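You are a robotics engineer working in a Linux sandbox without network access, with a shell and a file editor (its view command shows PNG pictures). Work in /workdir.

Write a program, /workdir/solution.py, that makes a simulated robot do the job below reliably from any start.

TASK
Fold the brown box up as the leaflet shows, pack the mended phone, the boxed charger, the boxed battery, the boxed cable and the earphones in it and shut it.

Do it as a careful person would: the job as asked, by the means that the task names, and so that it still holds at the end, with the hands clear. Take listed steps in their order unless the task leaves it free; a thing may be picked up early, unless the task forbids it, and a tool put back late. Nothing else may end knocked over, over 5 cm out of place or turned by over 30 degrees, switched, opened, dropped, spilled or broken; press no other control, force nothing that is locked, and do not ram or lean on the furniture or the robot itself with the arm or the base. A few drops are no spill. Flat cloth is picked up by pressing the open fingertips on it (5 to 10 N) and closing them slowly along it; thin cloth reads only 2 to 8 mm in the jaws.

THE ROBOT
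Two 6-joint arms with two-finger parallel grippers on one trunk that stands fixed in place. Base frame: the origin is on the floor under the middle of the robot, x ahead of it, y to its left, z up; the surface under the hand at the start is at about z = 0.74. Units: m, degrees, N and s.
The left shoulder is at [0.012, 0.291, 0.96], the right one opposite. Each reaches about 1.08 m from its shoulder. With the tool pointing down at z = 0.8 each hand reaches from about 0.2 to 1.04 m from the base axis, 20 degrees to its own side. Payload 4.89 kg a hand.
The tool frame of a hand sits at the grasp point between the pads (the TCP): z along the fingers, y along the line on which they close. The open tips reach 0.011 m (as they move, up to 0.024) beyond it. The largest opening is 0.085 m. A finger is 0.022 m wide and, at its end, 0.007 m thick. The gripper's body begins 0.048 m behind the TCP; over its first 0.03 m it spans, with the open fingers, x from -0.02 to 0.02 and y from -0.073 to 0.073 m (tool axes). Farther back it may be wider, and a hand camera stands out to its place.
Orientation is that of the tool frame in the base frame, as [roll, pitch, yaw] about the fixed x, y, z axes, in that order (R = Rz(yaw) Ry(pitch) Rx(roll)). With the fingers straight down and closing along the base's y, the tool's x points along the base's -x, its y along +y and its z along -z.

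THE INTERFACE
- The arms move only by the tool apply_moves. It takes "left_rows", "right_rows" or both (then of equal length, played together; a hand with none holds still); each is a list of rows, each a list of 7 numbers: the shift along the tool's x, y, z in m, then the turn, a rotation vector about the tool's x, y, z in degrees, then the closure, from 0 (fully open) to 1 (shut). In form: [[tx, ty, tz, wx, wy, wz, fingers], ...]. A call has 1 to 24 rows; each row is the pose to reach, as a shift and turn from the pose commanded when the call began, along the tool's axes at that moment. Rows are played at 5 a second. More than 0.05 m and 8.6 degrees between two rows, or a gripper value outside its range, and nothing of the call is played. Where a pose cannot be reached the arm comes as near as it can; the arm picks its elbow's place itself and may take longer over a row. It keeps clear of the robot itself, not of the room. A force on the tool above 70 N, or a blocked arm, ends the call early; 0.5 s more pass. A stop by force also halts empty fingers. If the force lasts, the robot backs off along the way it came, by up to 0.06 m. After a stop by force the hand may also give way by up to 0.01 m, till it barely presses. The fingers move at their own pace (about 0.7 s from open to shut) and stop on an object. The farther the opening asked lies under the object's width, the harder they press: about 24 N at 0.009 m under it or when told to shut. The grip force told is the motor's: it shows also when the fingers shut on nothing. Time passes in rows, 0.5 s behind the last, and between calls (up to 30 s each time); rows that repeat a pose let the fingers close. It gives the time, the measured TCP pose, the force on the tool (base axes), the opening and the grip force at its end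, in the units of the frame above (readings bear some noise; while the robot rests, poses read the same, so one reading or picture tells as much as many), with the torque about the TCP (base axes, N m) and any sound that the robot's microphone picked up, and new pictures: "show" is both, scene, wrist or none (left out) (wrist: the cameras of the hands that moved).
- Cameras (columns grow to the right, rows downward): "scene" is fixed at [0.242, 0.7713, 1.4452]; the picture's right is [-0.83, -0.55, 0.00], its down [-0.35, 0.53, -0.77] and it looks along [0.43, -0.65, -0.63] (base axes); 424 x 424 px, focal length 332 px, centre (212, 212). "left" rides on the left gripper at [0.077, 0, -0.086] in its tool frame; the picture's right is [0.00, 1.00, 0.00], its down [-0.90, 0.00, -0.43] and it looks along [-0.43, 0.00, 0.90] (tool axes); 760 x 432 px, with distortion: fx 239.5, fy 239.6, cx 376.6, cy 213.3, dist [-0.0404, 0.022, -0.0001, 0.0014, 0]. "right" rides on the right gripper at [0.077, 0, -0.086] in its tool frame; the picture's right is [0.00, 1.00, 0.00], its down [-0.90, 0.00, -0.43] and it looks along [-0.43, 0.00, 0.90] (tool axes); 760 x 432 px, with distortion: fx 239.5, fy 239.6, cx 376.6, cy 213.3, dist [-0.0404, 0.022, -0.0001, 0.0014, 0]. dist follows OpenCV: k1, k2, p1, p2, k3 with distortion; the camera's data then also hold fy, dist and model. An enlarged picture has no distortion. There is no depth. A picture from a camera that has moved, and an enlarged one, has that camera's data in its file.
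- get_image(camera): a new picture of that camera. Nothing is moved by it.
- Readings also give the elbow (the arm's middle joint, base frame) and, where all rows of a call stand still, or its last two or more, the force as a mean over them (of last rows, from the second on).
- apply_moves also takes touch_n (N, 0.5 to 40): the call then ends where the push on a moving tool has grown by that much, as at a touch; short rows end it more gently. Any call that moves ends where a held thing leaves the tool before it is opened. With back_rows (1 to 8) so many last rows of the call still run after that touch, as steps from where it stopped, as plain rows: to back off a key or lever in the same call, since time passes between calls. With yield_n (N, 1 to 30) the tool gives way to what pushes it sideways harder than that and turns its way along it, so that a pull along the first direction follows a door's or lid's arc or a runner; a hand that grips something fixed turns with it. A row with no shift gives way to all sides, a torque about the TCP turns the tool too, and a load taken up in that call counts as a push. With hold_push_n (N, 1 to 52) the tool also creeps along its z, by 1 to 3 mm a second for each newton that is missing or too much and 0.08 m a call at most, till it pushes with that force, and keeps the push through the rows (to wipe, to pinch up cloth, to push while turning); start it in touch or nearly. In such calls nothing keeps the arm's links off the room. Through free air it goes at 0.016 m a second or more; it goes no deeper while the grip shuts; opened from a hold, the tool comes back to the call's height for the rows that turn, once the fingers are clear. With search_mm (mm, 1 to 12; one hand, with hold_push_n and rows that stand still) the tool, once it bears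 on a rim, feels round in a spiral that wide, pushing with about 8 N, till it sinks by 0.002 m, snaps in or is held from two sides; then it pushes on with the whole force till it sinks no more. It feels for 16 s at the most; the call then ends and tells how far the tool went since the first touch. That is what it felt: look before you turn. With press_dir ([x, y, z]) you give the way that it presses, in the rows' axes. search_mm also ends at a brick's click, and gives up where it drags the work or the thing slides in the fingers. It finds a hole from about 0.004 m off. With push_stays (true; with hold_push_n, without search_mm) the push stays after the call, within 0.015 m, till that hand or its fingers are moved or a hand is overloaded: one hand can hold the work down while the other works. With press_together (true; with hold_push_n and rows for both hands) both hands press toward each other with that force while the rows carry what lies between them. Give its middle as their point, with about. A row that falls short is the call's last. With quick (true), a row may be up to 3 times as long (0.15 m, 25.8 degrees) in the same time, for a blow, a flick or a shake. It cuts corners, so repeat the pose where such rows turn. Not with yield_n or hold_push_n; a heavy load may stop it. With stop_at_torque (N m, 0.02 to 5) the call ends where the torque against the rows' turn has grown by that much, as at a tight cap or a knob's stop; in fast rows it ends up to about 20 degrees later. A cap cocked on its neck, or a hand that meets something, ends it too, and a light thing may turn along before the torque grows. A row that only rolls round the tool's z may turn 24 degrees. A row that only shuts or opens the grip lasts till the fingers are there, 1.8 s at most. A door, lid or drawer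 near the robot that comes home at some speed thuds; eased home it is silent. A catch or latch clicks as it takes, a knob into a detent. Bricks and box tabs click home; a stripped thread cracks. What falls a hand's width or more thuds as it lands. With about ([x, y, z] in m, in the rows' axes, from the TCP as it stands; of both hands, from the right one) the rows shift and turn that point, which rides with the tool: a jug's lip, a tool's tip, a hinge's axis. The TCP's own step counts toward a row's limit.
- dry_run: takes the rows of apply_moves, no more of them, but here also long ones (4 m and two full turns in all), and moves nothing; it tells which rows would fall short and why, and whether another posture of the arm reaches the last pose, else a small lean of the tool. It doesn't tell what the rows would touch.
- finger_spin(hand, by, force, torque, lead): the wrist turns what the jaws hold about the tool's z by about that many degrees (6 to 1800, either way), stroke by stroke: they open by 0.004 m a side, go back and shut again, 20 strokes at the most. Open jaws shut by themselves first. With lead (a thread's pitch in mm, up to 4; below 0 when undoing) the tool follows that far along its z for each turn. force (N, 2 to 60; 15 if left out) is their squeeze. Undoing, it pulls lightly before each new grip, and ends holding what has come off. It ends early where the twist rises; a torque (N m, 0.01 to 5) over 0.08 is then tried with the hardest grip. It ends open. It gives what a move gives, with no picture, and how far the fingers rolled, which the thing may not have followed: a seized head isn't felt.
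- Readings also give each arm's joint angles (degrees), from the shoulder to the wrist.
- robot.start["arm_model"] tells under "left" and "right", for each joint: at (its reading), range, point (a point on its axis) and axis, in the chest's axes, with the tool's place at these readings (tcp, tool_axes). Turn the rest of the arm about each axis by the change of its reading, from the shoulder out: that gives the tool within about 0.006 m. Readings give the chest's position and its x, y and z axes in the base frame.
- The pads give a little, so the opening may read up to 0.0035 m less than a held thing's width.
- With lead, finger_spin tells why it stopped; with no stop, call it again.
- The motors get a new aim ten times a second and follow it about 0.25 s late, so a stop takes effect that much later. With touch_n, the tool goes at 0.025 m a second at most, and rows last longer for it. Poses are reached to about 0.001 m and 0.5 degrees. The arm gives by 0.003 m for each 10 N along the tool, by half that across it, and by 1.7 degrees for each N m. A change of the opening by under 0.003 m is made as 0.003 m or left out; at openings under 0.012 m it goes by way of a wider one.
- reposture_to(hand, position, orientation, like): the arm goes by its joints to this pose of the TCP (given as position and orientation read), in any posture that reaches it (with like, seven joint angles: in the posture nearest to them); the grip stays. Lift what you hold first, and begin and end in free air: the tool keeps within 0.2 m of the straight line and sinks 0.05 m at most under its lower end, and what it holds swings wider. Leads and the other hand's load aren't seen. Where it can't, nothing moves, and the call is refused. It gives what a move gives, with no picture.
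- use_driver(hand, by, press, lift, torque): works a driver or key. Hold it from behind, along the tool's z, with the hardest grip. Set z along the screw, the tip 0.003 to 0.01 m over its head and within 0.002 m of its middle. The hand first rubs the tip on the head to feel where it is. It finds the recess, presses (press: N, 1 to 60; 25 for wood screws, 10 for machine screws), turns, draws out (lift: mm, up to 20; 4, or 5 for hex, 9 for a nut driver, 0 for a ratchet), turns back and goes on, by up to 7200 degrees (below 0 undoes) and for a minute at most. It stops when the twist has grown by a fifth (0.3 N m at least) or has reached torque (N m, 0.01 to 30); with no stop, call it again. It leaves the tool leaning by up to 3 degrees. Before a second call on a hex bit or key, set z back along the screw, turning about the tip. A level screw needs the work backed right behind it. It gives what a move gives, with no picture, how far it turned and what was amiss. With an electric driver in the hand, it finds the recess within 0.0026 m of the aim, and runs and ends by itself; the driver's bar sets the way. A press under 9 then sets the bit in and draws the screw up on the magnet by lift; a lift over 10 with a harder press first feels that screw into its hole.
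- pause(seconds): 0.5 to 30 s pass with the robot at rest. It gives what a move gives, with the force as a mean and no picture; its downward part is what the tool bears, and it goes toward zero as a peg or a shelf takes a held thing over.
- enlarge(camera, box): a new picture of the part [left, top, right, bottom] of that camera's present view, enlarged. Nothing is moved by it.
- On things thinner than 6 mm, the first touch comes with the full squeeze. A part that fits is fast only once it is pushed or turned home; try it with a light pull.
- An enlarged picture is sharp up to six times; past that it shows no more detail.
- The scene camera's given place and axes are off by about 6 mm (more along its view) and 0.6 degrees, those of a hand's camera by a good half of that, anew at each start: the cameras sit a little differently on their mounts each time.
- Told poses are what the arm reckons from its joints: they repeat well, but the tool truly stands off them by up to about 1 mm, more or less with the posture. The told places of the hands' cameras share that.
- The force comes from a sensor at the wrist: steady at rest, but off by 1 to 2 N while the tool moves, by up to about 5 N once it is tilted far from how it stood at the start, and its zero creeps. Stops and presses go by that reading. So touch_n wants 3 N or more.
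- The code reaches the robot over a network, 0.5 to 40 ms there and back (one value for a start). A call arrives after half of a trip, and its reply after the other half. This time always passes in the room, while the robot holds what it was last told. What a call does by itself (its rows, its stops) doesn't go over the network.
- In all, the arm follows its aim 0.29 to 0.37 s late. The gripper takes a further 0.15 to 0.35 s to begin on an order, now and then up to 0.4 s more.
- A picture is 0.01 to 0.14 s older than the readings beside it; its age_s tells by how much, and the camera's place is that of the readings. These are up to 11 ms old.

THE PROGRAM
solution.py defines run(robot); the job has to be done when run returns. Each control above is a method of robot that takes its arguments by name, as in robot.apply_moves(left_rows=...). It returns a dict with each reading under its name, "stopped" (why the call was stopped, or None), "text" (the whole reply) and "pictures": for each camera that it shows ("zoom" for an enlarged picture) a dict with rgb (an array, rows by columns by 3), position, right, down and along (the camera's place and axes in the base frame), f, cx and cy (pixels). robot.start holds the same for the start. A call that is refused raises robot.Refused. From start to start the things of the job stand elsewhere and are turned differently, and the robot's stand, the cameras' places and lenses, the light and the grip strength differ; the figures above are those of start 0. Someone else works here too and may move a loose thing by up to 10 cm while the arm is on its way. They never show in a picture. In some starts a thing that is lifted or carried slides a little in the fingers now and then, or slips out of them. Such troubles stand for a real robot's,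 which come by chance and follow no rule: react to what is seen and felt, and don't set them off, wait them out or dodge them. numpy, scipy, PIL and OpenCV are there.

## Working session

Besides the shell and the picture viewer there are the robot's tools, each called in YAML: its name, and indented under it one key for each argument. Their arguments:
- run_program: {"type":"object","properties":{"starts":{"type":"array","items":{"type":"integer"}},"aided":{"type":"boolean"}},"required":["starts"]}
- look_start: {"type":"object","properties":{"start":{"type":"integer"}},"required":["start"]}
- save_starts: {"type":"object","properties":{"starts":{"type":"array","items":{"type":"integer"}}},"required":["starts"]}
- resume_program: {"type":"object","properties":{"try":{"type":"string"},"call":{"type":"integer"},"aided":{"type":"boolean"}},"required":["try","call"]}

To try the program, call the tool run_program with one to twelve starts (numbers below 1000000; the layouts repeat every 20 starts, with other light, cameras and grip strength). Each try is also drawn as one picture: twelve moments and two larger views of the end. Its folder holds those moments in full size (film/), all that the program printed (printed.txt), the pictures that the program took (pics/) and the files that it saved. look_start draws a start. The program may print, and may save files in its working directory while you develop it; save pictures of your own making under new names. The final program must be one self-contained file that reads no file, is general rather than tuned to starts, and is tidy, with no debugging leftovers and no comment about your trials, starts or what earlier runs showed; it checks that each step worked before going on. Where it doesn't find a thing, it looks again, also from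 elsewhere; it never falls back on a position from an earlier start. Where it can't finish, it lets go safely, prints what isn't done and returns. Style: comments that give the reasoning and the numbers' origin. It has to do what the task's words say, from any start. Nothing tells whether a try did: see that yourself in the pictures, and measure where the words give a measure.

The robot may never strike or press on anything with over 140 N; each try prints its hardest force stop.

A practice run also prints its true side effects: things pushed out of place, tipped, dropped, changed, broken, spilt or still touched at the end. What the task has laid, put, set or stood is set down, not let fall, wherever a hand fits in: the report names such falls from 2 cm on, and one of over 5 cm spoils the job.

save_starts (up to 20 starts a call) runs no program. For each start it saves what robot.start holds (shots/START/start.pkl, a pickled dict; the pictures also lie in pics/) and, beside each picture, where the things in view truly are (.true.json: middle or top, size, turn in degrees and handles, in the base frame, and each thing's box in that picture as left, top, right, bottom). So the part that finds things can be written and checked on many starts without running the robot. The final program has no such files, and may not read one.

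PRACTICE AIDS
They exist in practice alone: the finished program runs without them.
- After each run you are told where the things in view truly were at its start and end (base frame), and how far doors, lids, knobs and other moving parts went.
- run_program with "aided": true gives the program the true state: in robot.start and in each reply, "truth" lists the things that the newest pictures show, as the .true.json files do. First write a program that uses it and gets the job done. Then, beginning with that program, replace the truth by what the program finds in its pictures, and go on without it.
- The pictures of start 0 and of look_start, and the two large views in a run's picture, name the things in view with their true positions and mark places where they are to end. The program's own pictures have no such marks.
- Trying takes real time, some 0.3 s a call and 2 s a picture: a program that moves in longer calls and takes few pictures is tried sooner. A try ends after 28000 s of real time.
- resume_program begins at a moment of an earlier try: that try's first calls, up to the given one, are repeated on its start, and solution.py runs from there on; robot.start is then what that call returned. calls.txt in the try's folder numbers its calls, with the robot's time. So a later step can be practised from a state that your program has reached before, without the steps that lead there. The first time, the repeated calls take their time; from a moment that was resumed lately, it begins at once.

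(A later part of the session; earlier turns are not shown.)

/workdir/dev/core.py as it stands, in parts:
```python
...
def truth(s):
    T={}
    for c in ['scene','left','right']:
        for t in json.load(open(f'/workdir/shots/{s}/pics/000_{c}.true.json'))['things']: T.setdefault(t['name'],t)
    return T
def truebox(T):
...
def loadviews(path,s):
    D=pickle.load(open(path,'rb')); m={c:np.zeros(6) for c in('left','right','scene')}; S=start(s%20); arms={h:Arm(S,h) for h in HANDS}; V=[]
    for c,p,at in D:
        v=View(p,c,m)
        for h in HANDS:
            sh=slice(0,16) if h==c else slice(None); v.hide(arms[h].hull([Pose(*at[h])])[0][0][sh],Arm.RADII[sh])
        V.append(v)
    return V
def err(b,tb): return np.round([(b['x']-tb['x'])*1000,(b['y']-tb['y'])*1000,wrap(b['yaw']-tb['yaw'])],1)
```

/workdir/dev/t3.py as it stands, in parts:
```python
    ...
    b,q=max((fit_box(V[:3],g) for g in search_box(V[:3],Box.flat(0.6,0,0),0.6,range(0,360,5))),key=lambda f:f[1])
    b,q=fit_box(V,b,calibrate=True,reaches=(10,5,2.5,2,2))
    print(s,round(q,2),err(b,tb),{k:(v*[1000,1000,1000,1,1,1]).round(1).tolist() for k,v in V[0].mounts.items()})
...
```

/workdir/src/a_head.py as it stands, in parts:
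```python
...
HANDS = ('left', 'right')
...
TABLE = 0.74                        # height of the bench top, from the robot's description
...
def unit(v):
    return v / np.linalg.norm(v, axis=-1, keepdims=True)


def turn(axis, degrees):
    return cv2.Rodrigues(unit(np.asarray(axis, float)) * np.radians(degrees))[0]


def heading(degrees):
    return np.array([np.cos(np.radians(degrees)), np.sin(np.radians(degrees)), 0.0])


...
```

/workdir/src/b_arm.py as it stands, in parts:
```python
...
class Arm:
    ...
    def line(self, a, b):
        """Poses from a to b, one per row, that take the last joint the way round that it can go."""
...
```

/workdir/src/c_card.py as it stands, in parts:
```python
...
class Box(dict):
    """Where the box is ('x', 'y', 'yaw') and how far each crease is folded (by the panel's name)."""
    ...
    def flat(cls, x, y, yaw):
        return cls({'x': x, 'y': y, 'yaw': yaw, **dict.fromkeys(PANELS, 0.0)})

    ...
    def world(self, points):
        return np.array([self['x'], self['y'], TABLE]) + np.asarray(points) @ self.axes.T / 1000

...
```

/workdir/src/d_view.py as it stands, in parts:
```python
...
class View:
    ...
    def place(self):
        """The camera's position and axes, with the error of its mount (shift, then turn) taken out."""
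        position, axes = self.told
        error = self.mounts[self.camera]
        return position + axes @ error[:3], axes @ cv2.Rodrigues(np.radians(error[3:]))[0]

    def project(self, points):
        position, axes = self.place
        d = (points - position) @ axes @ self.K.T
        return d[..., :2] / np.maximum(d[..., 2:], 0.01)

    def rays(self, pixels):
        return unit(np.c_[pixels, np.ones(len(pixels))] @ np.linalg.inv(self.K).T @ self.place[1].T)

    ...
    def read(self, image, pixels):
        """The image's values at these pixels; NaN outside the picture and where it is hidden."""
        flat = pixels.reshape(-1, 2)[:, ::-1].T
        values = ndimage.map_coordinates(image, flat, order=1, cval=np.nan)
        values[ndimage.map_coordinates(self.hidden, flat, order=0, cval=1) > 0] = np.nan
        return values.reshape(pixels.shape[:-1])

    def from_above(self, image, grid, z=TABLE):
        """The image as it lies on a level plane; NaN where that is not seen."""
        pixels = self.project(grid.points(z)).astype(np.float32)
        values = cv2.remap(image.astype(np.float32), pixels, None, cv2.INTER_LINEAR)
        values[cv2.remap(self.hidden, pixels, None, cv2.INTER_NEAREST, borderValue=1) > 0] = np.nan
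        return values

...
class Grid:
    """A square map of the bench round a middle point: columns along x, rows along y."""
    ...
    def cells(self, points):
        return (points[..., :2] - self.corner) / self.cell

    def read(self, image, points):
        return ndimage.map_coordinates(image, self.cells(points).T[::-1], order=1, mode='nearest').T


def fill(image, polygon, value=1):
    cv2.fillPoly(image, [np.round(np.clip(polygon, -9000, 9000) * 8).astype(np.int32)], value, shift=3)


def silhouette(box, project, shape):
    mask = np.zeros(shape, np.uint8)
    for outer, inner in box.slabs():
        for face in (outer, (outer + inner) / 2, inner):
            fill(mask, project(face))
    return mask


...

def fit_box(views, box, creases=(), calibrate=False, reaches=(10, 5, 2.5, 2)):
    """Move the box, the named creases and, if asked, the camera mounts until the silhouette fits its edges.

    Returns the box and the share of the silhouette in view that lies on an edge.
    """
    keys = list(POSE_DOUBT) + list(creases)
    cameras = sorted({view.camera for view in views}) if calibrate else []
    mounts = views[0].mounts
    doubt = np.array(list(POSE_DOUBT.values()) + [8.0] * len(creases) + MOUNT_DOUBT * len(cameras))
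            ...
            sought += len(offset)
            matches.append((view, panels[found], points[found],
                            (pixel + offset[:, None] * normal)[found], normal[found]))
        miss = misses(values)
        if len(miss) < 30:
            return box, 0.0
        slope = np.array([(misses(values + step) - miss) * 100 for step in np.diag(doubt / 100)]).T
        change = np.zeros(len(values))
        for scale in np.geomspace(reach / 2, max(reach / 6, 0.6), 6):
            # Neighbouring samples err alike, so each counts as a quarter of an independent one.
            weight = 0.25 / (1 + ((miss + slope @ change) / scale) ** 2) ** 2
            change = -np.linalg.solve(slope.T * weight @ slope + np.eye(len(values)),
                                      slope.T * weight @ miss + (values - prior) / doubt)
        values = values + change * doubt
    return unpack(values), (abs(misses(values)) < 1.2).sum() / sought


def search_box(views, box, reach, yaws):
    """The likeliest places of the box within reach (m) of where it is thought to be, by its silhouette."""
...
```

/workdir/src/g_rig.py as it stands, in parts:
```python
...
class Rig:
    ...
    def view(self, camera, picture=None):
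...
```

View /workdir/pics/t.png

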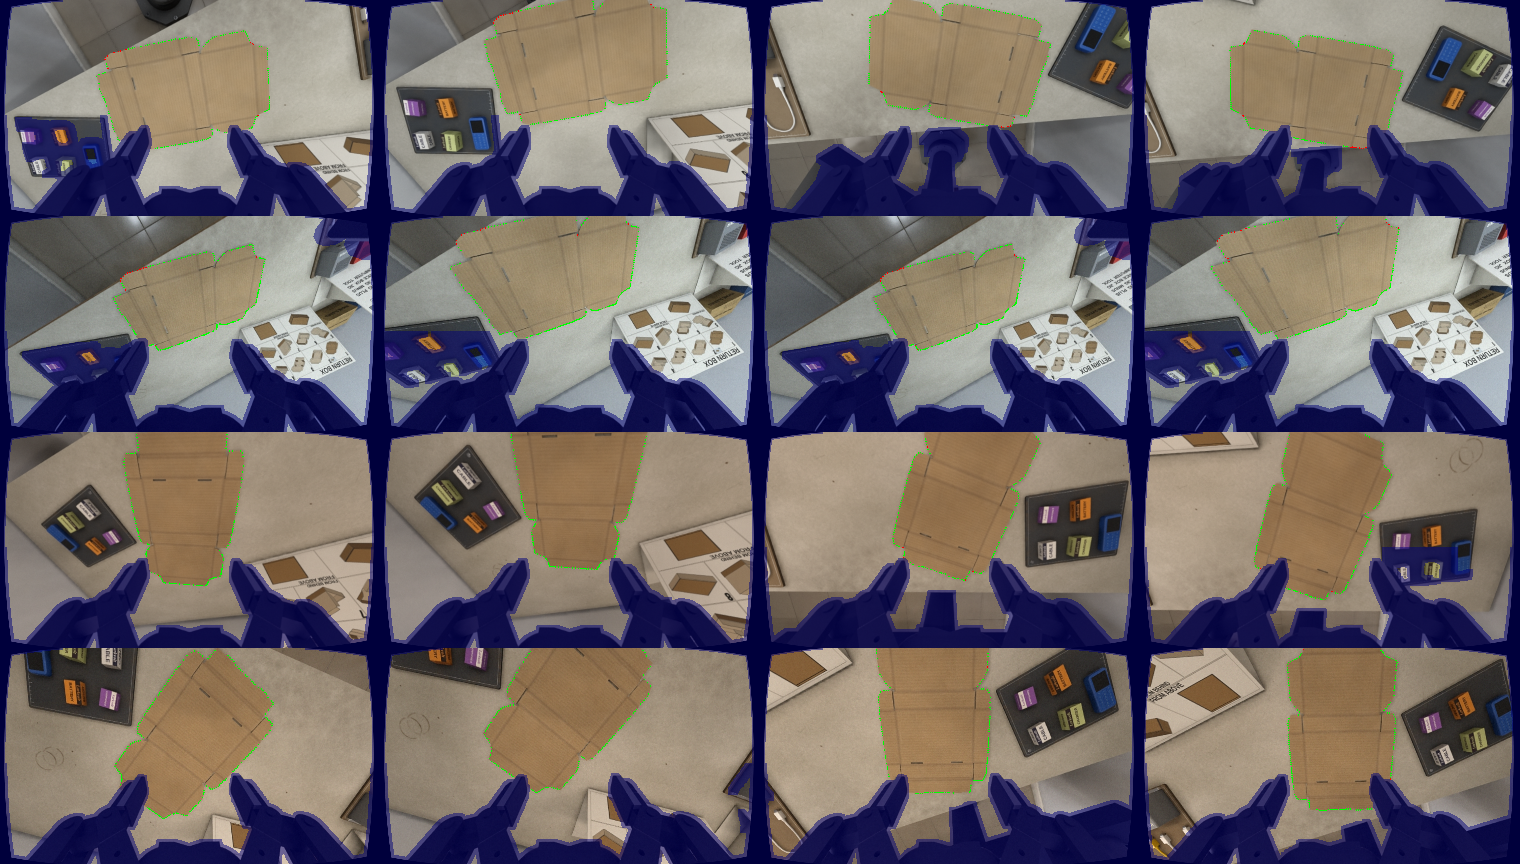

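```bash
cd /workdir; python3 - <<'E'
s=open('src/d_view.py').read()
s=s.replace("for scale in np.geomspace(reach / 2, max(reach / 6, 0.6), 6):","for scale in np.geomspace(reach, max(reach / 3, 0.6), 6):")
s=s.replace("weight = 0.25 / (1 + ((miss + slope @ change) / scale) ** 2) ** 2","weight = 0.25 / (1 + ((miss + slope @ change) / scale) ** 2)")
s=s.replace("reaches=(10, 5, 2.5, 2)):","reaches=(12, 7, 4, 2.5, 2)):")
open('src/d_view.py','w').write(s)
E
sed -i 's/,reaches=(10,5,2.5,2,2)//' dev/t3.py; python3 dev/t3.py | cut -c1-260
cat > src/e_room.py <<'E'
# ---------------------------------------------------------------------------------------------- seeing the room

MAT = np.array([0.218, 0.278])   # the mat that the things lie on, m
MAT_TOP = TABLE + 0.006


def tall_points(first, second):
    """Points of whatever stands well above the bench (leaflet, tools), from two views that differ by a shift."""
    grey = [cv2.normalize(np.log(view.light), None, 0, 255, cv2.NORM_MINMAX, cv2.CV_8U) for view in (first, second)]
    a = cv2.goodFeaturesToTrack(grey[0], 900, 0.01, 5, mask=1 - cv2.dilate(first.hidden, np.ones((9, 9), np.uint8)))
    if a is None:
        return np.zeros((0, 3))
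    eyes = first.place[0], second.place[0]
    guess = second.project(eyes[0] + 0.5 * first.rays(a[:, 0])).astype(np.float32)[:, None]
    flow = dict(winSize=(15, 15), maxLevel=3, flags=cv2.OPTFLOW_USE_INITIAL_FLOW)
    b, there, _ = cv2.calcOpticalFlowPyrLK(grey[0], grey[1], a, guess.copy(), **flow)
    again, back, _ = cv2.calcOpticalFlowPyrLK(grey[1], grey[0], b, b - guess + a, **flow)
    a, b = a[:, 0], b[:, 0]
    one, two = first.rays(a), second.rays(b)
    normal = np.cross(one, two)
    depth = (np.cross(eyes[1] - eyes[0], two) * normal).sum(1) / ((normal ** 2).sum(1) + 1e-12)
    points = eyes[0] + depth[:, None] * one
    keep = ((there & back)[:, 0] > 0) & (np.linalg.norm(again[:, 0] - a, axis=1) < 0.5)
    keep &= np.linalg.norm(second.project(points) - b, axis=1) < 0.7
    keep &= np.isfinite(second.read(second.light, b)) & (depth > 0.2) & (depth < 0.9)
    return points[keep & (points[:, 2] > TABLE + 0.045)]


class Room:
    """The bench's front edge, the wall at its end, the mat and all that stands about."""

    def __init__(self, views, pairs, box):
        self.grid = grid = Grid(box.world([60, 0, 0]), 0.95, 0.004)
        self.spots = spots = grid.points()
        light = np.array([view.from_above(np.log(view.light), grid) for view in views])
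        seen = np.isfinite(light).sum(0)
        # Only edges that lie in the bench's plane fall on the same cell from every viewpoint.
        slopes = np.array([np.gradient(cv2.GaussianBlur(layer, (7, 7), 1.2))[::-1] for layer in light])
        edge = self.agreed(np.hypot(slopes[:, 0], slopes[:, 1]), 0.25)
        slope = np.nansum(np.clip(slopes, -0.05, 0.05), 0)
        middle = box.world([0, 0, 0])
        blank = silhouette(box, grid.cells, seen.shape)
        edge[(seen < 2) | (cv2.dilate(blank, np.ones((7, 7), np.uint8)) > 0)] = 0

        def best_line(angles, allowed, region, full):
            """The line, as its normal and offset, with the most edge along it; edges count fully from `full` on."""
            use = region & (edge > full / 8)
            best = (-1, None, None)
            for angle in angles:
                normal = heading(angle)
                square = abs(unit(slope[:, use].T + 1e-9) @ normal[:2]) ** 8
                bins = np.round((spots[use] @ normal + 2) / grid.cell).astype(int)
                votes = np.bincount(bins, square * np.minimum(edge[use] / full, 1), 1000)
                votes = ndimage.gaussian_filter1d(votes, 1)
                offsets = np.arange(len(votes)) * grid.cell - 2
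                votes = (votes - ndimage.median_filter(votes, 21)) * allowed(normal, offsets)
                best = max(best, (votes.max(), normal, offsets[votes.argmax()]), key=lambda line: line[0])
            return best[1:]

        # The front edge passes between the robot and the blank, and the blank lies near it.
        self.front = best_line(np.arange(-75, 75.1, 0.5), lambda n, d: (
            (d > 0.15) & (d < middle @ n - 0.04) & (d > middle @ n - 0.45)), seen >= 2, 0.04)
        depth = spots @ self.front[0] - self.front[1]
        bench = (depth > 0.015) & (depth < 0.72)
        self.mat = self.find_mat(views, light, bench)
        along = np.cross(Z, self.front[0])
        along *= np.sign(along @ (middle - self.mat.mean(0)))
        # The wall is square to the front edge and somewhere beyond the mat.
        self.wall = best_line(np.degrees(np.arctan2(along[1], along[0])) + np.arange(-1, 1.1, 0.5), lambda n, d: (
            (d < (self.mat @ n).min() - 0.012) & (d > (self.mat @ n).min() - 0.4)), bench, 0.012)

        points = np.vstack([tall_points(*pair) for pair in pairs])
        points = points[(points @ self.front[0] > self.front[1]) & (points @ self.wall[0] > self.wall[1] + 0.05)]
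        if len(points):
            points = points[cKDTree(points).query_ball_point(points, 0.05, return_length=True) >= 4]
        # What is seen up there stands on something, and blank parts of it reach a little farther.
        self.tall = cKDTree(np.vstack([points + (TABLE - points[:, 2:]) * Z * k for k in np.linspace(0, 1, 8)]
                                      + [[0, 0, -1]]))

    @staticmethod
    def agreed(layers, share):
        """Per cell the value that this share of the views that see it stay under."""
        rank = (share * np.maximum(np.isfinite(layers).sum(0) - 1, 0)).astype(int)
        return np.nan_to_num(np.take_along_axis(np.sort(layers, 0), rank[None], 0)[0])

    def find_mat(self, views, light, bench):
        """The corners of the mat: the dark rectangle on the bench."""
        level = np.array([np.nanmedian(layer[bench]) if np.isfinite(layer[bench]).any() else 0 for layer in light])
        dark = (self.agreed(light - level[:, None, None], 0.5) < -0.6).astype(np.float32) * bench
        patch = Grid([0, 0], 0.22, self.grid.cell)
        found = []
        for angle in range(0, 180, 2):
            corners = np.array([[-1, -1, 0], [1, -1, 0], [1, 1, 0], [-1, 1, 0]]) * [*MAT / 2, 0] @ turn(Z, angle).T
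            shape = np.zeros((patch.size, patch.size), np.float32)
            fill(shape, patch.cells(corners * 1.2), -1)
            fill(shape, patch.cells(corners))
            _, score, _, cell = cv2.minMaxLoc(cv2.matchTemplate(dark, shape, cv2.TM_CCORR))
            found.append((score, corners + self.spots[cell[1] + patch.size // 2, cell[0] + patch.size // 2]))
        return max(found, key=lambda entry: entry[0])[1]


E
cat > dev/t4.py <<'E'
exec(open('/workdir/dev/core.py').read())
ims=[]
for s in (1,7,3,4,10,15):
    V=loadviews(f'runs/044_start{s}/survey.pkl',s); tb=truebox(truth(s))
    b,q=max((fit_box(V[:3],g) for g in search_box(V[:3],Box.flat(0.6,0,0),0.6,range(0,360,5))),key=lambda f:f[1])
    b,q=fit_box(V,b,calibrate=True); t=time.time()
    R=Room(V,[V[i:i+2] for i in (3,5,7,9)],b); print(s,R.front,R.wall,R.mat.mean(0),len(R.tall.data)//8,time.time()-t)
    g=R.grid; im=np.dstack([R.agreed(np.array([v.from_above(v.rgb[...,k],g) for v in V]),0.5) for k in range(3)]).astype('u1')
    for n,d in (R.front,R.wall): im[abs(R.spots@n-d)<0.002]=(255,0,0)
    cv2.polylines(im,[g.cells(R.mat).round().astype('i4')],True,(0,255,0))
    for p in R.tall.data[:len(R.tall.data)//8]: cv2.circle(im,tuple(g.cells(p).astype(int)),1,(255,int(min(255,(p[2]-.74)*700)),255),-1)
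    ims.append(im.transpose(1,0,2)[::-1,::-1])
Image.fromarray(np.vstack([np.hstack(ims[i:i+3]) for i in (0,3)])).save('pics/t.png')
E
python3 dev/t4.py
```

```text
1 0.93 [-0.7  2.2 -0.1] {'left': [-0.7, -1.4, -4.0, -0.1, 0.1, -0.0], 'right': [0.2, 0.6, 4.0, -0.1, -0.3, -0.1], 'scene': [-3.3, 2.3, 0.3, -0.2, -0.6, -0.2]}
    [([0.0, -0.0, 0.1], 0.92), ([-0.1, 0.0, -0.0], 0.94), ([0.2, -0.2, 0.0], 0.96), ([-0.3, 0.1, -0.1], 0.93), ([0.2, -0.2, 0.0], 0.93), ([0.2, 0.2, -0.1], 0.94), ([0.1, -0.4, 0.0], 0.91), ([-0.0, -0.1, -0.1], 0.93)]
7 0.91 [ 1.4 -1.2 -0.1] {'left': [2.7, -0.5, -0.6, -0.1, -0.1, 0.1], 'right': [3.8, 1.4, -0.5, -0.1, 0.0, -0.2], 'scene': [-0.7, -1.4, 1.2, 0.3, -0.1, -0.2]}
    [([-0.3, -0.3, -0.0], 0.87), ([0.4, 0.2, 0.0], 0.98), ([0.3, 0.1, -0.0], 0.92), ([-0.2, -0.1, 0.0], 0.95), ([0.1, 0.1, -0.0], 0.89), ([-0.3, -0.3, 0.0], 0.99), ([0.1, 0.2, -0.0], 0.89), ([-0.1, -0.1, -0.0], 0.98)]
3 0.83 [-0.3  1.5  0.2] {'left': [4.2, 1.9, 1.8, 0.0, -0.0, -0.1], 'right': [1.6, 0.5, 8.4, 0.3, 0.1, 0.1], 'scene': [-1.0, 0.9, -0.5, -0.2, -0.4, 0.1]}
    [([-0.0, 0.2, 0.1], 0.88), ([0.2, 0.5, -0.1], 0.98), ([-0.9, 1.8, -0.1], 0.98), ([-0.8, 1.3, -0.1], 0.92), ([0.5, -1.1, -0.1], 0.92), ([1.0, -1.7, -0.1], 0.95), ([-0.7, -1.2, 0.0], 0.94), ([-0.7, -1.3, -0.0], 0.94)]
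4 0.99 [-0.4  1.1 -0. ] {'left': [-1.1, -1.3, 1.1, -0.2, 0.0, -0.4], 'right': [0.4, -0.4, 0.6, -0.0, -0.0, 0.3], 'scene': [-1.1, 9.9, -11.5, -0.5, 0.1, -0.1]}
    [([-0.3, 0.3, 0.1], 0.98), ([-0.6, 0.4, 0.0], 1.0), ([-0.3, 0.5, -0.1], 0.98), ([-0.2, 0.1, -0.1], 0.98), ([0.1, -0.3, 0.0], 1.0), ([0.3, -0.5, 0.0], 1.0), ([-0.1, -0.3, 0.0], 1.0), ([0.1, -0.4, 0.1], 0.99)]
10 0.85 [-1.1  0.1  0.1] {'left': [0.4, 1.0, -8.4, -0.2, 0.2, -0.1], 'right': [0.2, -2.9, 4.2, 0.0, -0.2, -0.0], 'scene': [-0.1, 6.4, -16.1, 0.4, 0.4, -0.2]}
    [([-0.0, -0.7, 0.0], 0.97), ([-0.1, -0.8, -0.2], 0.94), ([0.4, -1.4, 0.0], 0.99), ([-0.1, -1.2, -0.1], 0.95), ([0.2, 1.7, 0.2], 0.92), ([-0.2, 1.4, 0.1], 0.91), ([0.2, 2.6, 0.0], 0.94), ([0.0, 2.0, -0.0], 0.88)]
15 0.93 [-0.3  1.3  0.2] {'left': [-0.2, -0.7, -1.4, -0.0, -0.0, 0.2], 'right': [-3.6, 2.2, -3.1, -0.2, 0.6, -0.3], 'scene': [-1.3, 2.3, -3.1, 0.0, -0.3, 0.0]}
    [([0.1, 0.3, 0.0], 0.86), ([-0.3, 0.2, 0.0], 0.98), ([-0.6, 0.4, -0.0], 0.91), ([-0.7, 0.2, 0.0], 0.94), ([0.4, -0.5, 0.0], 0.98), ([0.2, -0.3, 0.0], 1.0), ([0.7, -0.3, -0.1], 0.96), ([0.9, -0.6, -0.0], 0.94)]
1 (array([0.7071, 0.7071, 0.    ]), np.float64(0.536)) (array([-0.7193,  0.6947,  0.    ]), np.float64(-0.8719999999999999)) [0.92   0.0928 0.74  ] 73 1.3790321350097656
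7 (array([0.7071, 0.7071, 0.    ]), np.float64(0.536)) (array([-0.7071,  0.7071,  0.    ]), np.float64(-0.756)) [0.9132 0.1382 0.74  ] 144 1.480443000793457
3 (array([1., 0., 0.]), np.float64(0.33599999999999985)) (array([0.0175, 0.9998, 0.    ]), np.float64(-0.5920000000000001)) [ 0.6117 -0.3822  0.74  ] 0 1.1343660354614258
4 (array([1., 0., 0.]), np.float64(0.33599999999999985)) (array([0., 1., 0.]), np.float64(-0.708)) [ 0.5592 -0.4188  0.74  ] 0 1.314197301864624
10 (array([1.    , 0.0087, 0.    ]), np.float64(0.3839999999999999)) (array([0., 1., 0.]), np.float64(-0.6559999999999999)) [ 0.7038 -0.4528  0.74  ] 0 1.1714975833892822
15 (array([1., 0., 0.]), np.float64(0.3839999999999999)) (array([-0.0087,  1.    ,  0.    ]), np.float64(-0.6319999999999999)) [ 0.7037 -0.378   0.74  ] 5 1.111699104309082
```

View /workdir/pics/t.png

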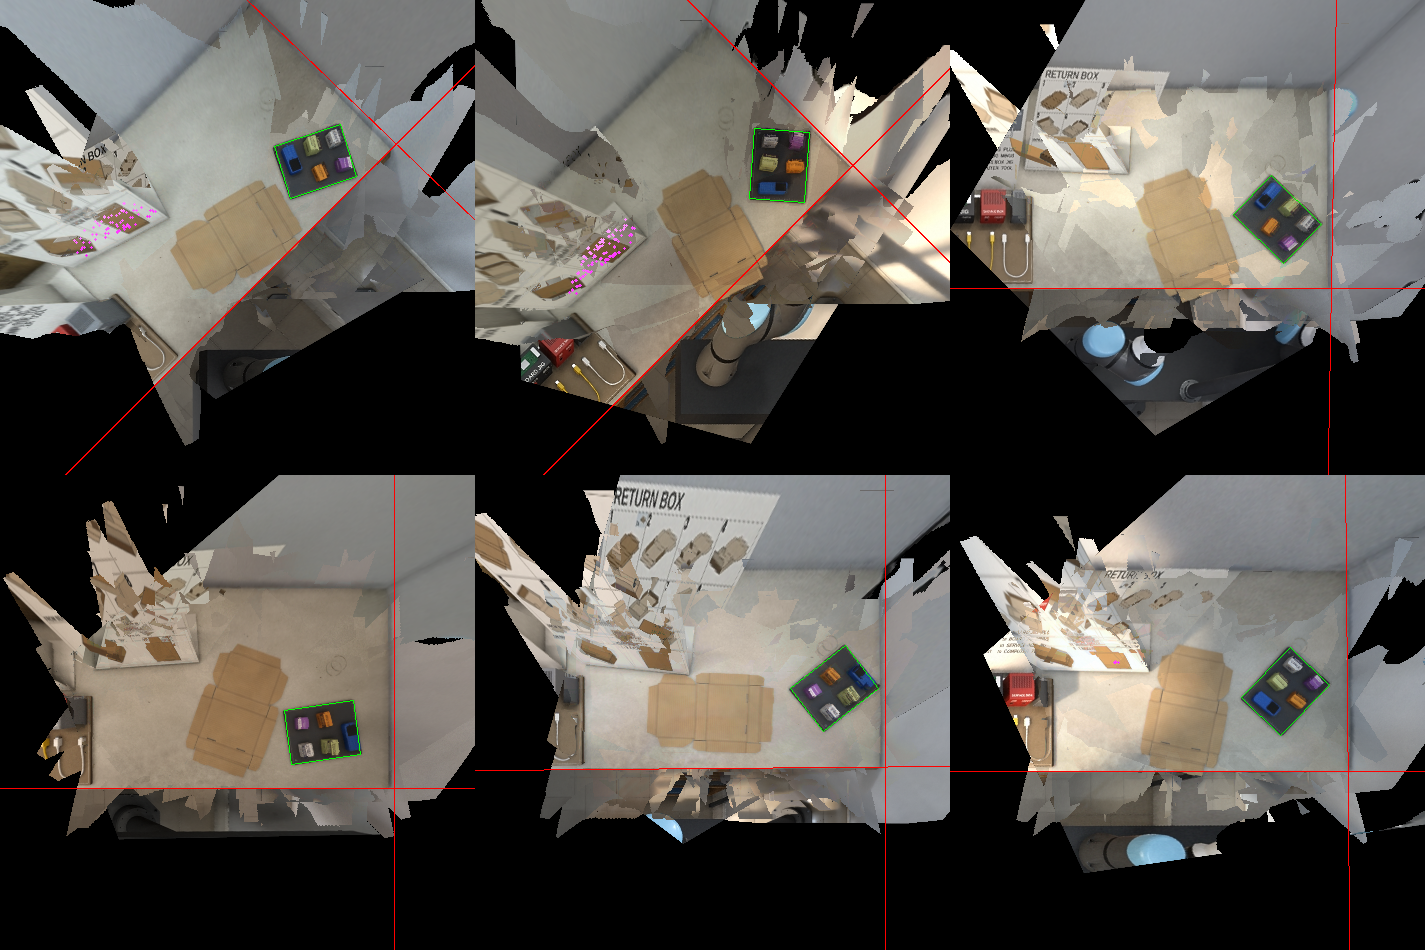

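```bash
cd /workdir; cat > dev/t5.py <<'E'
exec(open('/workdir/dev/core.py').read())
for s in (1,7,3,4,10,15):
    V=loadviews(f'runs/044_start{s}/survey.pkl',s); tb=truebox(truth(s)); D=pickle.load(open(f'runs/044_start{s}/survey.pkl','rb'))
    for c in HANDS:
        W=[v for v in V if v.camera==c]
        b,q=fit_box(W,tb,calibrate=True); b,q=fit_box(W,b,calibrate=True)
        print(s,c,round(q,2),err(b,tb),(V[0].mounts[c]*[1000,1000,1000,1,1,1]).round(1),[err(fit_box([v],b)[0],b)[:2].tolist() for v in W],[p['f'] for k,p,_ in D if k==c][0])
E
python3 dev/t5.py
```

```text
1 left 0.93 [-0.7  2.2  0. ] [-0.7 -1.4 -4.  -0.1  0.1 -0.1] [[0.1, 0.1], [0.1, 0.0], [-0.0, -0.1], [0.2, -0.1], [-0.3, 0.1]] 239.5
1 right 0.92 [ 1.4  3.7 -0.1] [ 0.4  2.2  5.5 -0.2 -0.2 -0.1] [[-0.1, 0.3], [0.1, -0.2], [0.2, 0.2], [0.0, -0.3], [-0.1, -0.1]] 239.5
7 left 0.93 [ 1.5 -1.3 -0. ] [ 2.7 -0.6 -0.6 -0.1 -0.1 -0. ] [[0.1, 0.1], [-0.3, -0.2], [0.3, 0.1], [0.3, 0.2], [-0.1, -0.1]] 239.5
7 right 0.9 [ 2.7 -2.4 -0.2] [ 2.5  2.1 -0.6 -0.1 -0.  -0.1] [[-0.1, 0.1], [0.2, 0.1], [-0.3, -0.3], [0.1, 0.2], [-0.2, -0.0]] 239.5
3 left 0.95 [-0.5  2.8  0.2] [ 1.9  1.3  1.3  0.1  0.3 -0. ] [[-0.1, 0.1], [-0.1, -0.2], [0.1, 0.1], [0.2, 0.3], [-0.0, -0.2]] 239.5
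3 right 0.9 [-0.2  0.4 -0.1] [ 2.7 -0.6  7.9  0.2 -0.1  0.3] [[0.6, 0.8], [-0.1, -0.0], [0.0, -0.3], [0.1, -0.1], [-0.1, 0.1]] 239.5
4 left 0.98 [-0.6  1.5 -0.2] [-0.5 -1.4  1.1 -0.2 -0.1 -0.3] [[0.2, -0.2], [-0.1, 0.0], [-0.3, 0.3], [-0.1, 0.1], [0.0, -0.1]] 239.5
4 right 1.0 [-0.3  0.8 -0. ] [ 0.6 -0.7  0.5 -0.1 -0.1  0.3] [[0.2, 0.8], [-0.1, -0.1], [0.1, -0.2], [-0.2, 0.0], [0.1, -0.0]] 239.5
10 left 0.97 [-1.3 -1.  -0.1] [ 0.5  0.  -8.5 -0.3  0.1 -0. ] [[0.1, 0.4], [-0.0, -0.1], [-0.0, -0.1], [0.2, -0.1], [-0.2, 0.1]] 239.5
10 right 0.89 [-0.9  2.2  0.3] [ 0.3 -2.3  3.4  0.1 -0.1 -0.1] [[0.4, 1.7], [-0.0, 0.2], [-0.1, -0.3], [0.1, 0.3], [-0.0, -0.4]] 239.5
15 left 0.93 [-0.8  1.8  0.1] [ 1.2 -1.  -1.3  0.  -0.2  0.2] [[-0.2, -0.1], [0.2, 0.0], [-0.1, -0.0], [-0.0, 0.1], [0.0, -0.0]] 239.5
15 right 0.96 [0.4 1.  0.1] [-3.2  2.2 -3.3 -0.2  0.5 -0.2] [[0.5, 0.8], [0.0, -0.2], [-0.3, 0.0], [-0.1, 0.2], [0.0, -0.2]] 239.5
```

```bash
cd /workdir; for d in runs/0[12]*_start12; do if grep -q "def run" $d/solution.py; then n=$(grep -c -E "^(in |up |lift |press|touch|w22)" $d/printed.txt); [ $n -gt 2 ] && echo $d $n; fi; done; grep -l "^ears" runs/*/printed.txt | tail -2; for f in $(grep -l "^ears" runs/*/printed.txt | tail -1) $(grep -l "^-54,15" runs/*/printed.txt | tail -1) $(grep -l "^press10" runs/*/printed.txt | tail -1) runs/041_start12/printed.txt runs/040_start12/printed.txt; do echo "== $f"; cut -c1-220 $f | head -30; done
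```

```text
runs/023_start12 3
runs/024_start12 7
runs/028_start12 6
runs/029_start12 3
runs/018_start12/printed.txt
runs/021_start12/printed.txt
== runs/021_start12/printed.txt
peak lfe=142.7
peak lbe=146.1
square l:[ -0.6 124.4  48.1] F[0.7 1.9 0.4] w0.0 r:[  1.5 -50.7  27.9] F[-3.6 -2.1 29.2] w0.0 
ears box=([2.0, 1.0, 1.0], -87.0, 0) rs=93.6 ls=92.0 lfe=83.4 lbe=85.4 rbe=-40.0 rfe=-39.9
peak rbe=148.8
peak rfe=144.8
square l:[31.8 64.4 28.7] F[-2.5  1.1 29. ] w0.0 r:[   0.2 -122.5   47.7] F[-0.7 -1.8 -0.6] w0.0 
ears box=([3.0, -0.0, 1.0], -87.0, 0) ls=92.0 lbe=85.4 rs=92.0 lfe=83.3 rfe=84.6 rbe=87.3
lift iw=10.1 wt=11.4 fw=26.9
rel iw=-0.0 wt=-0.4 fw=6.3
up box=([1.0, -0.0, 1.0], -87.0, 0) iw=6.8 ls=87.8 lbe=85.4 wt=7.9 fw=76.1 lfe=88.3 rfe=88.5 rs=88.8
{'name': 'brown box', 'centre': [0.603, -0.018, 0.741], 'size': [0.223, 0.163, 0.003], 'yaw': -87.0, 'tilt': 0, 'foot_top_z': [0.74, 0.743]}
== runs/023_start12/printed.txt
in [-73.   0.  88.] [-2.1 -0.2  0.6] w29.7 iw=3.1 wt=54.1 ls=88.4 fw=90.5 lfe=90.0 rfe=90.0 rs=88.6
-54,55 [-69.   0.  79.] [-1.6 -1.2  3.5] w29.7 iw=6.1 wt=69.4 ls=88.4 fw=90.5 lfe=90.0 rfe=90.0 rs=88.6
-54,46 [-68.   0.  70.] [-0.7 -1.1  4.9] w29.7 wt=83.1 iw=8.3 fw=90.5 ls=88.9 lfe=90.0 rfe=90.0 rs=88.9
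-54,38 [-69.   0.  63.] [-2.6 -1.7  7.5] w30.4 wt=96.0 iw=9.9 fw=90.5 ls=89.9 lfe=90.0 rfe=90.0 rs=89.9
-54,30 [-69.   1.  58.] [-4.8 -2.4 13.6] w31.5 wt=98.5 iw=17.5 fw=90.6 ls=90.0 lfe=90.0 rfe=90.0 rs=90.0
-54,22 [-69.   0.  50.] [-6.8 -3.3 14.9] w32.0 wt=98.6 iw=36.8 fw=90.6 ls=90.1 lfe=90.0 rfe=90.0 rs=90.1
-54,15 [-69.   1.  40.] [-3.7  0.8  7.4] w29.9 wt=97.7 iw=45.3 fw=90.5 ls=90.1 lfe=90.0 rfe=90.0 rs=90.1
w22 [-73.   0.  38.] [-3.  -1.7  1.9] w22.1 wt=96.1 iw=61.5 fw=89.3 ls=90.1 lfe=89.6 rfe=89.6 rs=90.1
[]
w16 [-75.   0.  38.] [ 1.2 -0.3  1.4] w19.1 wt=87.0 iw=76.0 fw=88.5 ls=90.1 lfe=89.5 rfe=89.5 rs=90.1
[]
w12 [-77.   0.  39.] [ 3.2 -0.3  3.7] w15.6 wt=76.8 iw=92.1 fw=88.7 ls=90.1 lfe=89.5 rfe=89.5 rs=90.1
[]
w8 [-80.   0.  39.] [-0.9 -2.1  4.3] w9.2 wt=71.4 iw=108.7 fw=89.9 ls=90.1 lfe=89.6 rfe=89.6 rs=90.1
[]
open [-79.   0.  36.] [ 0.2 -0.4 -0.1] w40.5 wt=77.7 iw=101.2 fw=89.5 ls=90.1 lfe=89.6 rfe=89.6 rs=90.1
up [-80.   1. 121.] [-0.1  0.  -0.9] w40.5 ls=90.1 wt=78.4 iw=100.6 fw=89.5 lfe=89.6 rfe=89.6
== runs/024_start12/printed.txt
STOP stopped in row 7 (right hand): the held thing left the tool; the commanded pose is now the
w22 [-73.   0.  38.] [0.9 0.1 2.1] w32.4 wt=94.6 iw=54.2 fw=88.2 ls=90.1 rs=90.1
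w16 [-76.   0.  39.] [-0.2  0.5  1.6] w18.9 wt=84.9 iw=79.1 fw=88.5 ls=90.1 rs=90.1
w14 [-76.   0.  39.] [ 2.6 -0.2  0.9] w17.7 wt=81.8 iw=83.9 fw=88.5 ls=90.1 rs=90.1
w12 [-77.   0.  39.] [ 1.9 -0.2  1.6] w15.2 wt=75.4 iw=94.5 fw=88.8 ls=90.1 rs=90.1
w10 [-78.   0.  39.] [ 2.9 -0.4  1.4] w14.0 wt=72.5 iw=99.7 fw=89.1 ls=90.1 rs=90.1
STOP stopped in row 1 (left hand): the force on the tool passed its limit at 70 N (the readings
w8 [-79.   0.  39.] [-0.3 -0.6 -0.1] w9.7 wt=73.8 iw=106.4 fw=89.8 ls=90.1 rs=90.1
t: 233.6
left_position: [0.63, 0.0486, 0.7693]
left_orientation: [179.6, 25.4, 92.3]
left_ft_force: [0.0, 1.4, 3.2]
left_mean force: [0.15, 0.17, 31.03]
left_wrist_torque: [-0.1, 0.2, -0.11]
left_grip_width: 0.0
left_grip_force: 35.5
left_joint angles: [13.0, 39.9, 0.0, 102.7, 150.2, 65.7, -73.0]
left_elbow: [0.3241, 0.3521, 1.2861]
right_position: [0.5249, -0.0207, 0.7789]
right_orientation: [-179.7, -0.2, -87.0]
right_ft_force: [-0.3, -0.6, -0.1]
right_mean force: [2.72, -0.2, 1.63]
right_wrist_torque: [0.08, 0.06, 0.03]
right_grip_width: 0.0097
right_grip_force: 6.1
right_joint angles: [28.2, 33.8, 0.0, 104.5, 138.5, 90.3, -64.8]
right_elbow: [0.265, -0.3018, 1.313]
right joints allow a turn about the tool's z of: [240.0, -110.0]
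chest position: [-0.0, 0.0002, 0.96]
chest axes: [[1.0, 0.0, 0.0001], [0.0, 1.0, 0.0], [-0.0001, 0.0, 1.0]]
== runs/041_start12/printed.txt
packed box=([0.0, 0.0, 1.0], -89.0, 0) rs=90.1 rlw=70.8 rbe=87.3 ls=90.1 llw=57.1 lbe=86.1 wt=90.9 iw=88.2
== runs/040_start12/printed.txt
STOP stopped in row 3 (right hand): the held thing left the tool; the commanded pose is now the
bw L[1.4 0.6 3.5] R[ 0.6  0.2 -2.1] box=([-1.0, -1.0, 1.0], -89.0, 0) rlw=70.8 lf=98.4 l=5.5
33 L[1.1 0.7 3.7] R[-0.  -0.4 -0.5] box=([-1.0, -1.0, 1.0], -89.0, 0) rlw=70.8 l=31.0 lf=98.4
V L[0.9 0.7 3.5] R[ 0.4 -1.  -0.8] box=([-1.0, -2.0, 1.0], -89.0, 0) rlw=70.8 l=30.9 lf=98.4
let go L[ 1.6  0.5 -1.6] R[-0.1 -0.5 -1.4] box=([-8.0, -2.0, 1.0], -93.0, 0) rlw=70.8 llw=57.1 l=25.5 lf=98.3
L L[ 2.2 -0.5  0.8] R[-1.  -0.2 -2. ] box=([-17.0, -2.0, 1.0], -94.0, 0) llw=57.1 rlw=70.8 l=28.1 lf=98.3 bw=90.5
in L[ 1.9  6.8 -0.8] R[-1.  -6.7 -1.1] box=([-45.0, -2.0, 1.0], -89.0, 0) rlw=110.7 llw=96.3 l=20.6 lf=98.3 bw=83.5
STOP stopped in row 14 (right hand): the force on the tool changed by as much as was asked; the
64 L[ 0.4  3.  -0.5] R[-2.2 -3.4 -2.2] box=([-39.0, -3.0, 2.0], -88.0, 0) rlw=113.7 llw=97.0 l=54.9 lf=98.3 bw=81.0
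STOP stopped in row 3 (left hand): the held thing left the tool; the commanded pose is now the 
free L[ 0.9  0.3 -0.6] R[-1.  -0.1 -2. ] box=([-74.0, -5.0, 1.0], -103.0, 0) rlw=70.9 l=33.5 lf=98.3 llw=58.2 bw=63.7
SOUND heard thud, thud, thud
60 L[ 1.4  0.3 -1. ] R[ 0.1 -0.1  0.3] box=([-171.0, 126.0, -739.0], -92.0, 0)
75 L[ 1.1  0.3 -1. ] R[ 0.4 -0.5  0.1] box=([-171.0, 126.0, -739.0], -92.0, 0)
85 L[ 1.1  0.3 -1. ] R[ 0.4 -0.5 -0.1] box=([-171.0, 126.0, -739.0], -92.0, 0)
91 L[ 1.3  0.2 -1. ] R[-0.5  0.  -0.1] box=([-171.0, 126.0, -739.0], -92.0, 0)
free L[ 1.2  0.6 -1.2] R[ 0.3 -0.4 -0.8] box=([-171.0, 126.0, -739.0], -92.0, 0)
later L[ 1.2  0.6 -1.2] R[ 0.3 -0.4 -0.8] box=([-171.0, 126.0, -739.0], -92.0, 0)
```

```bash
cd /workdir; for r in 022 023; do echo == $r; sed -n '/^def run/,$p' runs/${r}_start12/solution.py | cut -c1-200; head -12 runs/${r}_start12/printed.txt | cut -c1-200; head -3 runs/${r}_start12/calls.txt; tail -1 runs/${r}_start12/calls.txt; done; tail -12 runs/024_start12/printed.txt | cut -c1-200; tail -1 runs/021_start12/calls.txt
```

```text
== 022
def run(robot):
    b=P(robot); b.C=np.array([0.603,-0.018,0.74]); b.Q=rz(2.7)
    h='right'; out=-X; hinge=out*81.5; L=96
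    R0=rz(90)@DOWN
    side=np.sign(R0[:,1]@out); R=rot(np.cross(Z,out),3)@R0
    def A(t,pic=None): b.ang(f'{t} {np.round(b.L(b.pos(h)))} {np.round(b.Q.T@b.F(h),1)} w{b.last[h+"_grip_width"]*1000:.1f}',['scene',h],['fw','wt','iw','ls','rs','lfe','rfe'],pic)
    def pt(d,z): return b.pose(hinge+out*d+Z*z,R,85,side)
    for d,z in ((-8,85),(-16,85),(-22,82),(-28,76),(-32,68)):
        b.move(right=pt(d,z),v=0.004,hold=1); A(f'd{d}')
    for d,z in ((-36,58),(-36,48)):
        b.move(right=pt(d,z),v=0.004,hold=1); A(f'd{d}')
    robot.pause(seconds=5)
    b.move(right=[pt(-30,95),pt(70,95)],v=0.012); A('rel','a')
d-8 [-32.  -0.  97.] [-3.8  0.2 -1.3] w85.1 iw=5.9 ls=87.8 wt=7.4 fw=90.6 lfe=90.1 rfe=90.0 rs=88.8
d-16 [-25.  -0.  97.] [-5.5 -0.2 -1.3] w85.1 iw=10.4 ls=87.8 wt=12.9 fw=90.6 lfe=90.1 rfe=90.1 rs=88.8
d-22 [-18.  -0.  94.] [-6.1 -0.3  0.5] w85.1 iw=12.4 ls=87.8 wt=19.9 fw=90.6 lfe=90.2 rfe=90.3 rs=88.8
d-28 [-12.  -0.  90.] [-3.8 -0.   3.2] w85.1 iw=12.6 ls=87.8 wt=31.1 fw=90.6 lfe=90.2 rfe=90.3 rs=88.8
d-32 [-6. -0. 83.] [-1.9 -1.1  5.4] w85.6 iw=12.6 ls=87.8 wt=43.2 fw=90.6 lfe=90.2 rfe=90.3 rs=88.8
d-36 [-3. -0. 73.] [-1.6 -1.   4.8] w86.0 iw=12.6 ls=87.8 wt=58.7 fw=90.6 lfe=90.2 rs=88.8 rfe=90.3
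d-36 [-2.  0. 63.] [-0.9 -0.9  4.5] w86.0 iw=12.1 ls=88.4 wt=72.1 fw=90.6 lfe=90.0 rs=88.8 rfe=90.2
rel [-109.   -1.  107.] [ 0.3 -0.2 -0.2] w85.1 iw=1.2 ls=88.5 wt=41.1 fw=51.9 lfe=86.1 rfe=86.4
1 3.7 s apply_moves
2 5.5 s apply_moves
3 7.6 s apply_moves
96 208.1 s get_image
== 023
def run(robot):
    b=P(robot); b.C=np.array([0.604,-0.017,0.74]); b.Q=rz(2.7)
    h='right'; out=-X; hinge=out*81.5; L=96
    R0=rz(90)@DOWN
    side=np.sign(R0[:,1]@out)
    def A(t,pic=None): b.ang(f'{t} {np.round(b.L(b.pos(h)))} {np.round(b.Q.T@b.F(h),1)} w{b.last[h+"_grip_width"]*1000:.1f}',['scene',h],['fw','wt','iw','ls','rs','lfe','rfe'],pic)
    def q(u,z,w=30,R=R0): return b.pose((u,0,z),R,w,-side)   # inner finger's pad edge
    b.move(right=[q(-135,100),q(-135,72)],hold=3)
    b.move(right=[q(-75,72),q(-58,66)],v=0.006); A('in')
    for u,z in((-54,55),(-54,46),(-54,38),(-54,30),(-54,22),(-54,15)):
        b.move(right=q(u,z),v=0.004,hold=1); A(f'{u},{z}')
    for w in (22,16,12,8):
        b.move(right=q(-84+w+(1 if w<10 else 0),15,w),v=0.002,hold=4); A(f'w{w}'); print([l for l in b.last['text'].split('\n') if 'sound' in l or 'click' in l])
    b.move(right=q(-60,15,40),hold=4); A('open')
    b.move(right=q(-60,100,40)); A('up','b')
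in [-73.   0.  88.] [-2.1 -0.2  0.6] w29.7 iw=3.1 wt=54.1 ls=88.4 fw=90.5 lfe=90.0 rfe=90.0 rs=88.6
-54,55 [-69.   0.  79.] [-1.6 -1.2  3.5] w29.7 iw=6.1 wt=69.4 ls=88.4 fw=90.5 lfe=90.0 rfe=90.0 rs=88.6
-54,46 [-68.   0.  70.] [-0.7 -1.1  4.9] w29.7 wt=83.1 iw=8.3 fw=90.5 ls=88.9 lfe=90.0 rfe=90.0 rs=88.9
-54,38 [-69.   0.  63.] [-2.6 -1.7  7.5] w30.4 wt=96.0 iw=9.9 fw=90.5 ls=89.9 lfe=90.0 rfe=90.0 rs=89.9
-54,30 [-69.   1.  58.] [-4.8 -2.4 13.6] w31.5 wt=98.5 iw=17.5 fw=90.6 ls=90.0 lfe=90.0 rfe=90.0 rs=90.0
-54,22 [-69.   0.  50.] [-6.8 -3.3 14.9] w32.0 wt=98.6 iw=36.8 fw=90.6 ls=90.1 lfe=90.0 rfe=90.0 rs=90.1
-54,15 [-69.   1.  40.] [-3.7  0.8  7.4] w29.9 wt=97.7 iw=45.3 fw=90.5 ls=90.1 lfe=90.0 rfe=90.0 rs=90.1
w22 [-73.   0.  38.] [-3.  -1.7  1.9] w22.1 wt=96.1 iw=61.5 fw=89.3 ls=90.1 lfe=89.6 rfe=89.6 rs=90.1
[]
w16 [-75.   0.  38.] [ 1.2 -0.3  1.4] w19.1 wt=87.0 iw=76.0 fw=88.5 ls=90.1 lfe=89.5 rfe=89.5 rs=90.1
[]
w12 [-77.   0.  39.] [ 3.2 -0.3  3.7] w15.6 wt=76.8 iw=92.1 fw=88.7 ls=90.1 lfe=89.5 rfe=89.5 rs=90.1
1 3.7 s apply_moves
2 5.5 s apply_moves
3 7.6 s apply_moves
137 234.5 s get_image
chest axes: [[1.0, 0.0, 0.0001], [0.0, 1.0, 0.0], [-0.0001, 0.0, 1.0]]
stops so far: 1, the hardest at 70 N
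stopped in r
open [-80.  -0.  36.] [-0.1 -0.4 -0.1] w39.6 wt=78.3 iw=100.6 fw=89.5 ls=90.1 rs=90.1
up [-80.   0. 121.] [ 0.1 -0.6 -1. ] w39.6 ls=90.1 wt=78.8 iw=100.1 fw=89.5
SOUND heard click, click
TXT heard: click, click
touch [-78.   0.  72.] [-0.6 -0.1  1.5] w0.0 wt=81.0 iw=98.0 fw=89.4 ls=90.1 rs=90.1
press10 [-77.   0.  72.] [-2.  -1.5 11.5] w0.0 wt=81.0 iw=98.0 fw=90.5 ls=90.1 rs=90.1
press20 [-77.   0.  71.] [-2.7 -3.5 20.8] w0.0 wt=86.6 iw=92.4 fw=90.6 ls=90.1 rs=90.1
press30 [-77.   0.  70.] [-4.9 -4.4 29.4] w0.0 wt=91.9 iw=87.1 fw=90.6 ls=90.1 rs=90.1
up [-80.  -1. 119.] [-0.4 -0.4 -0.8] w0.0 ls=90.1 wt=92.0 fw=89.4 iw=87.1
70 188.4 s enlarge
```

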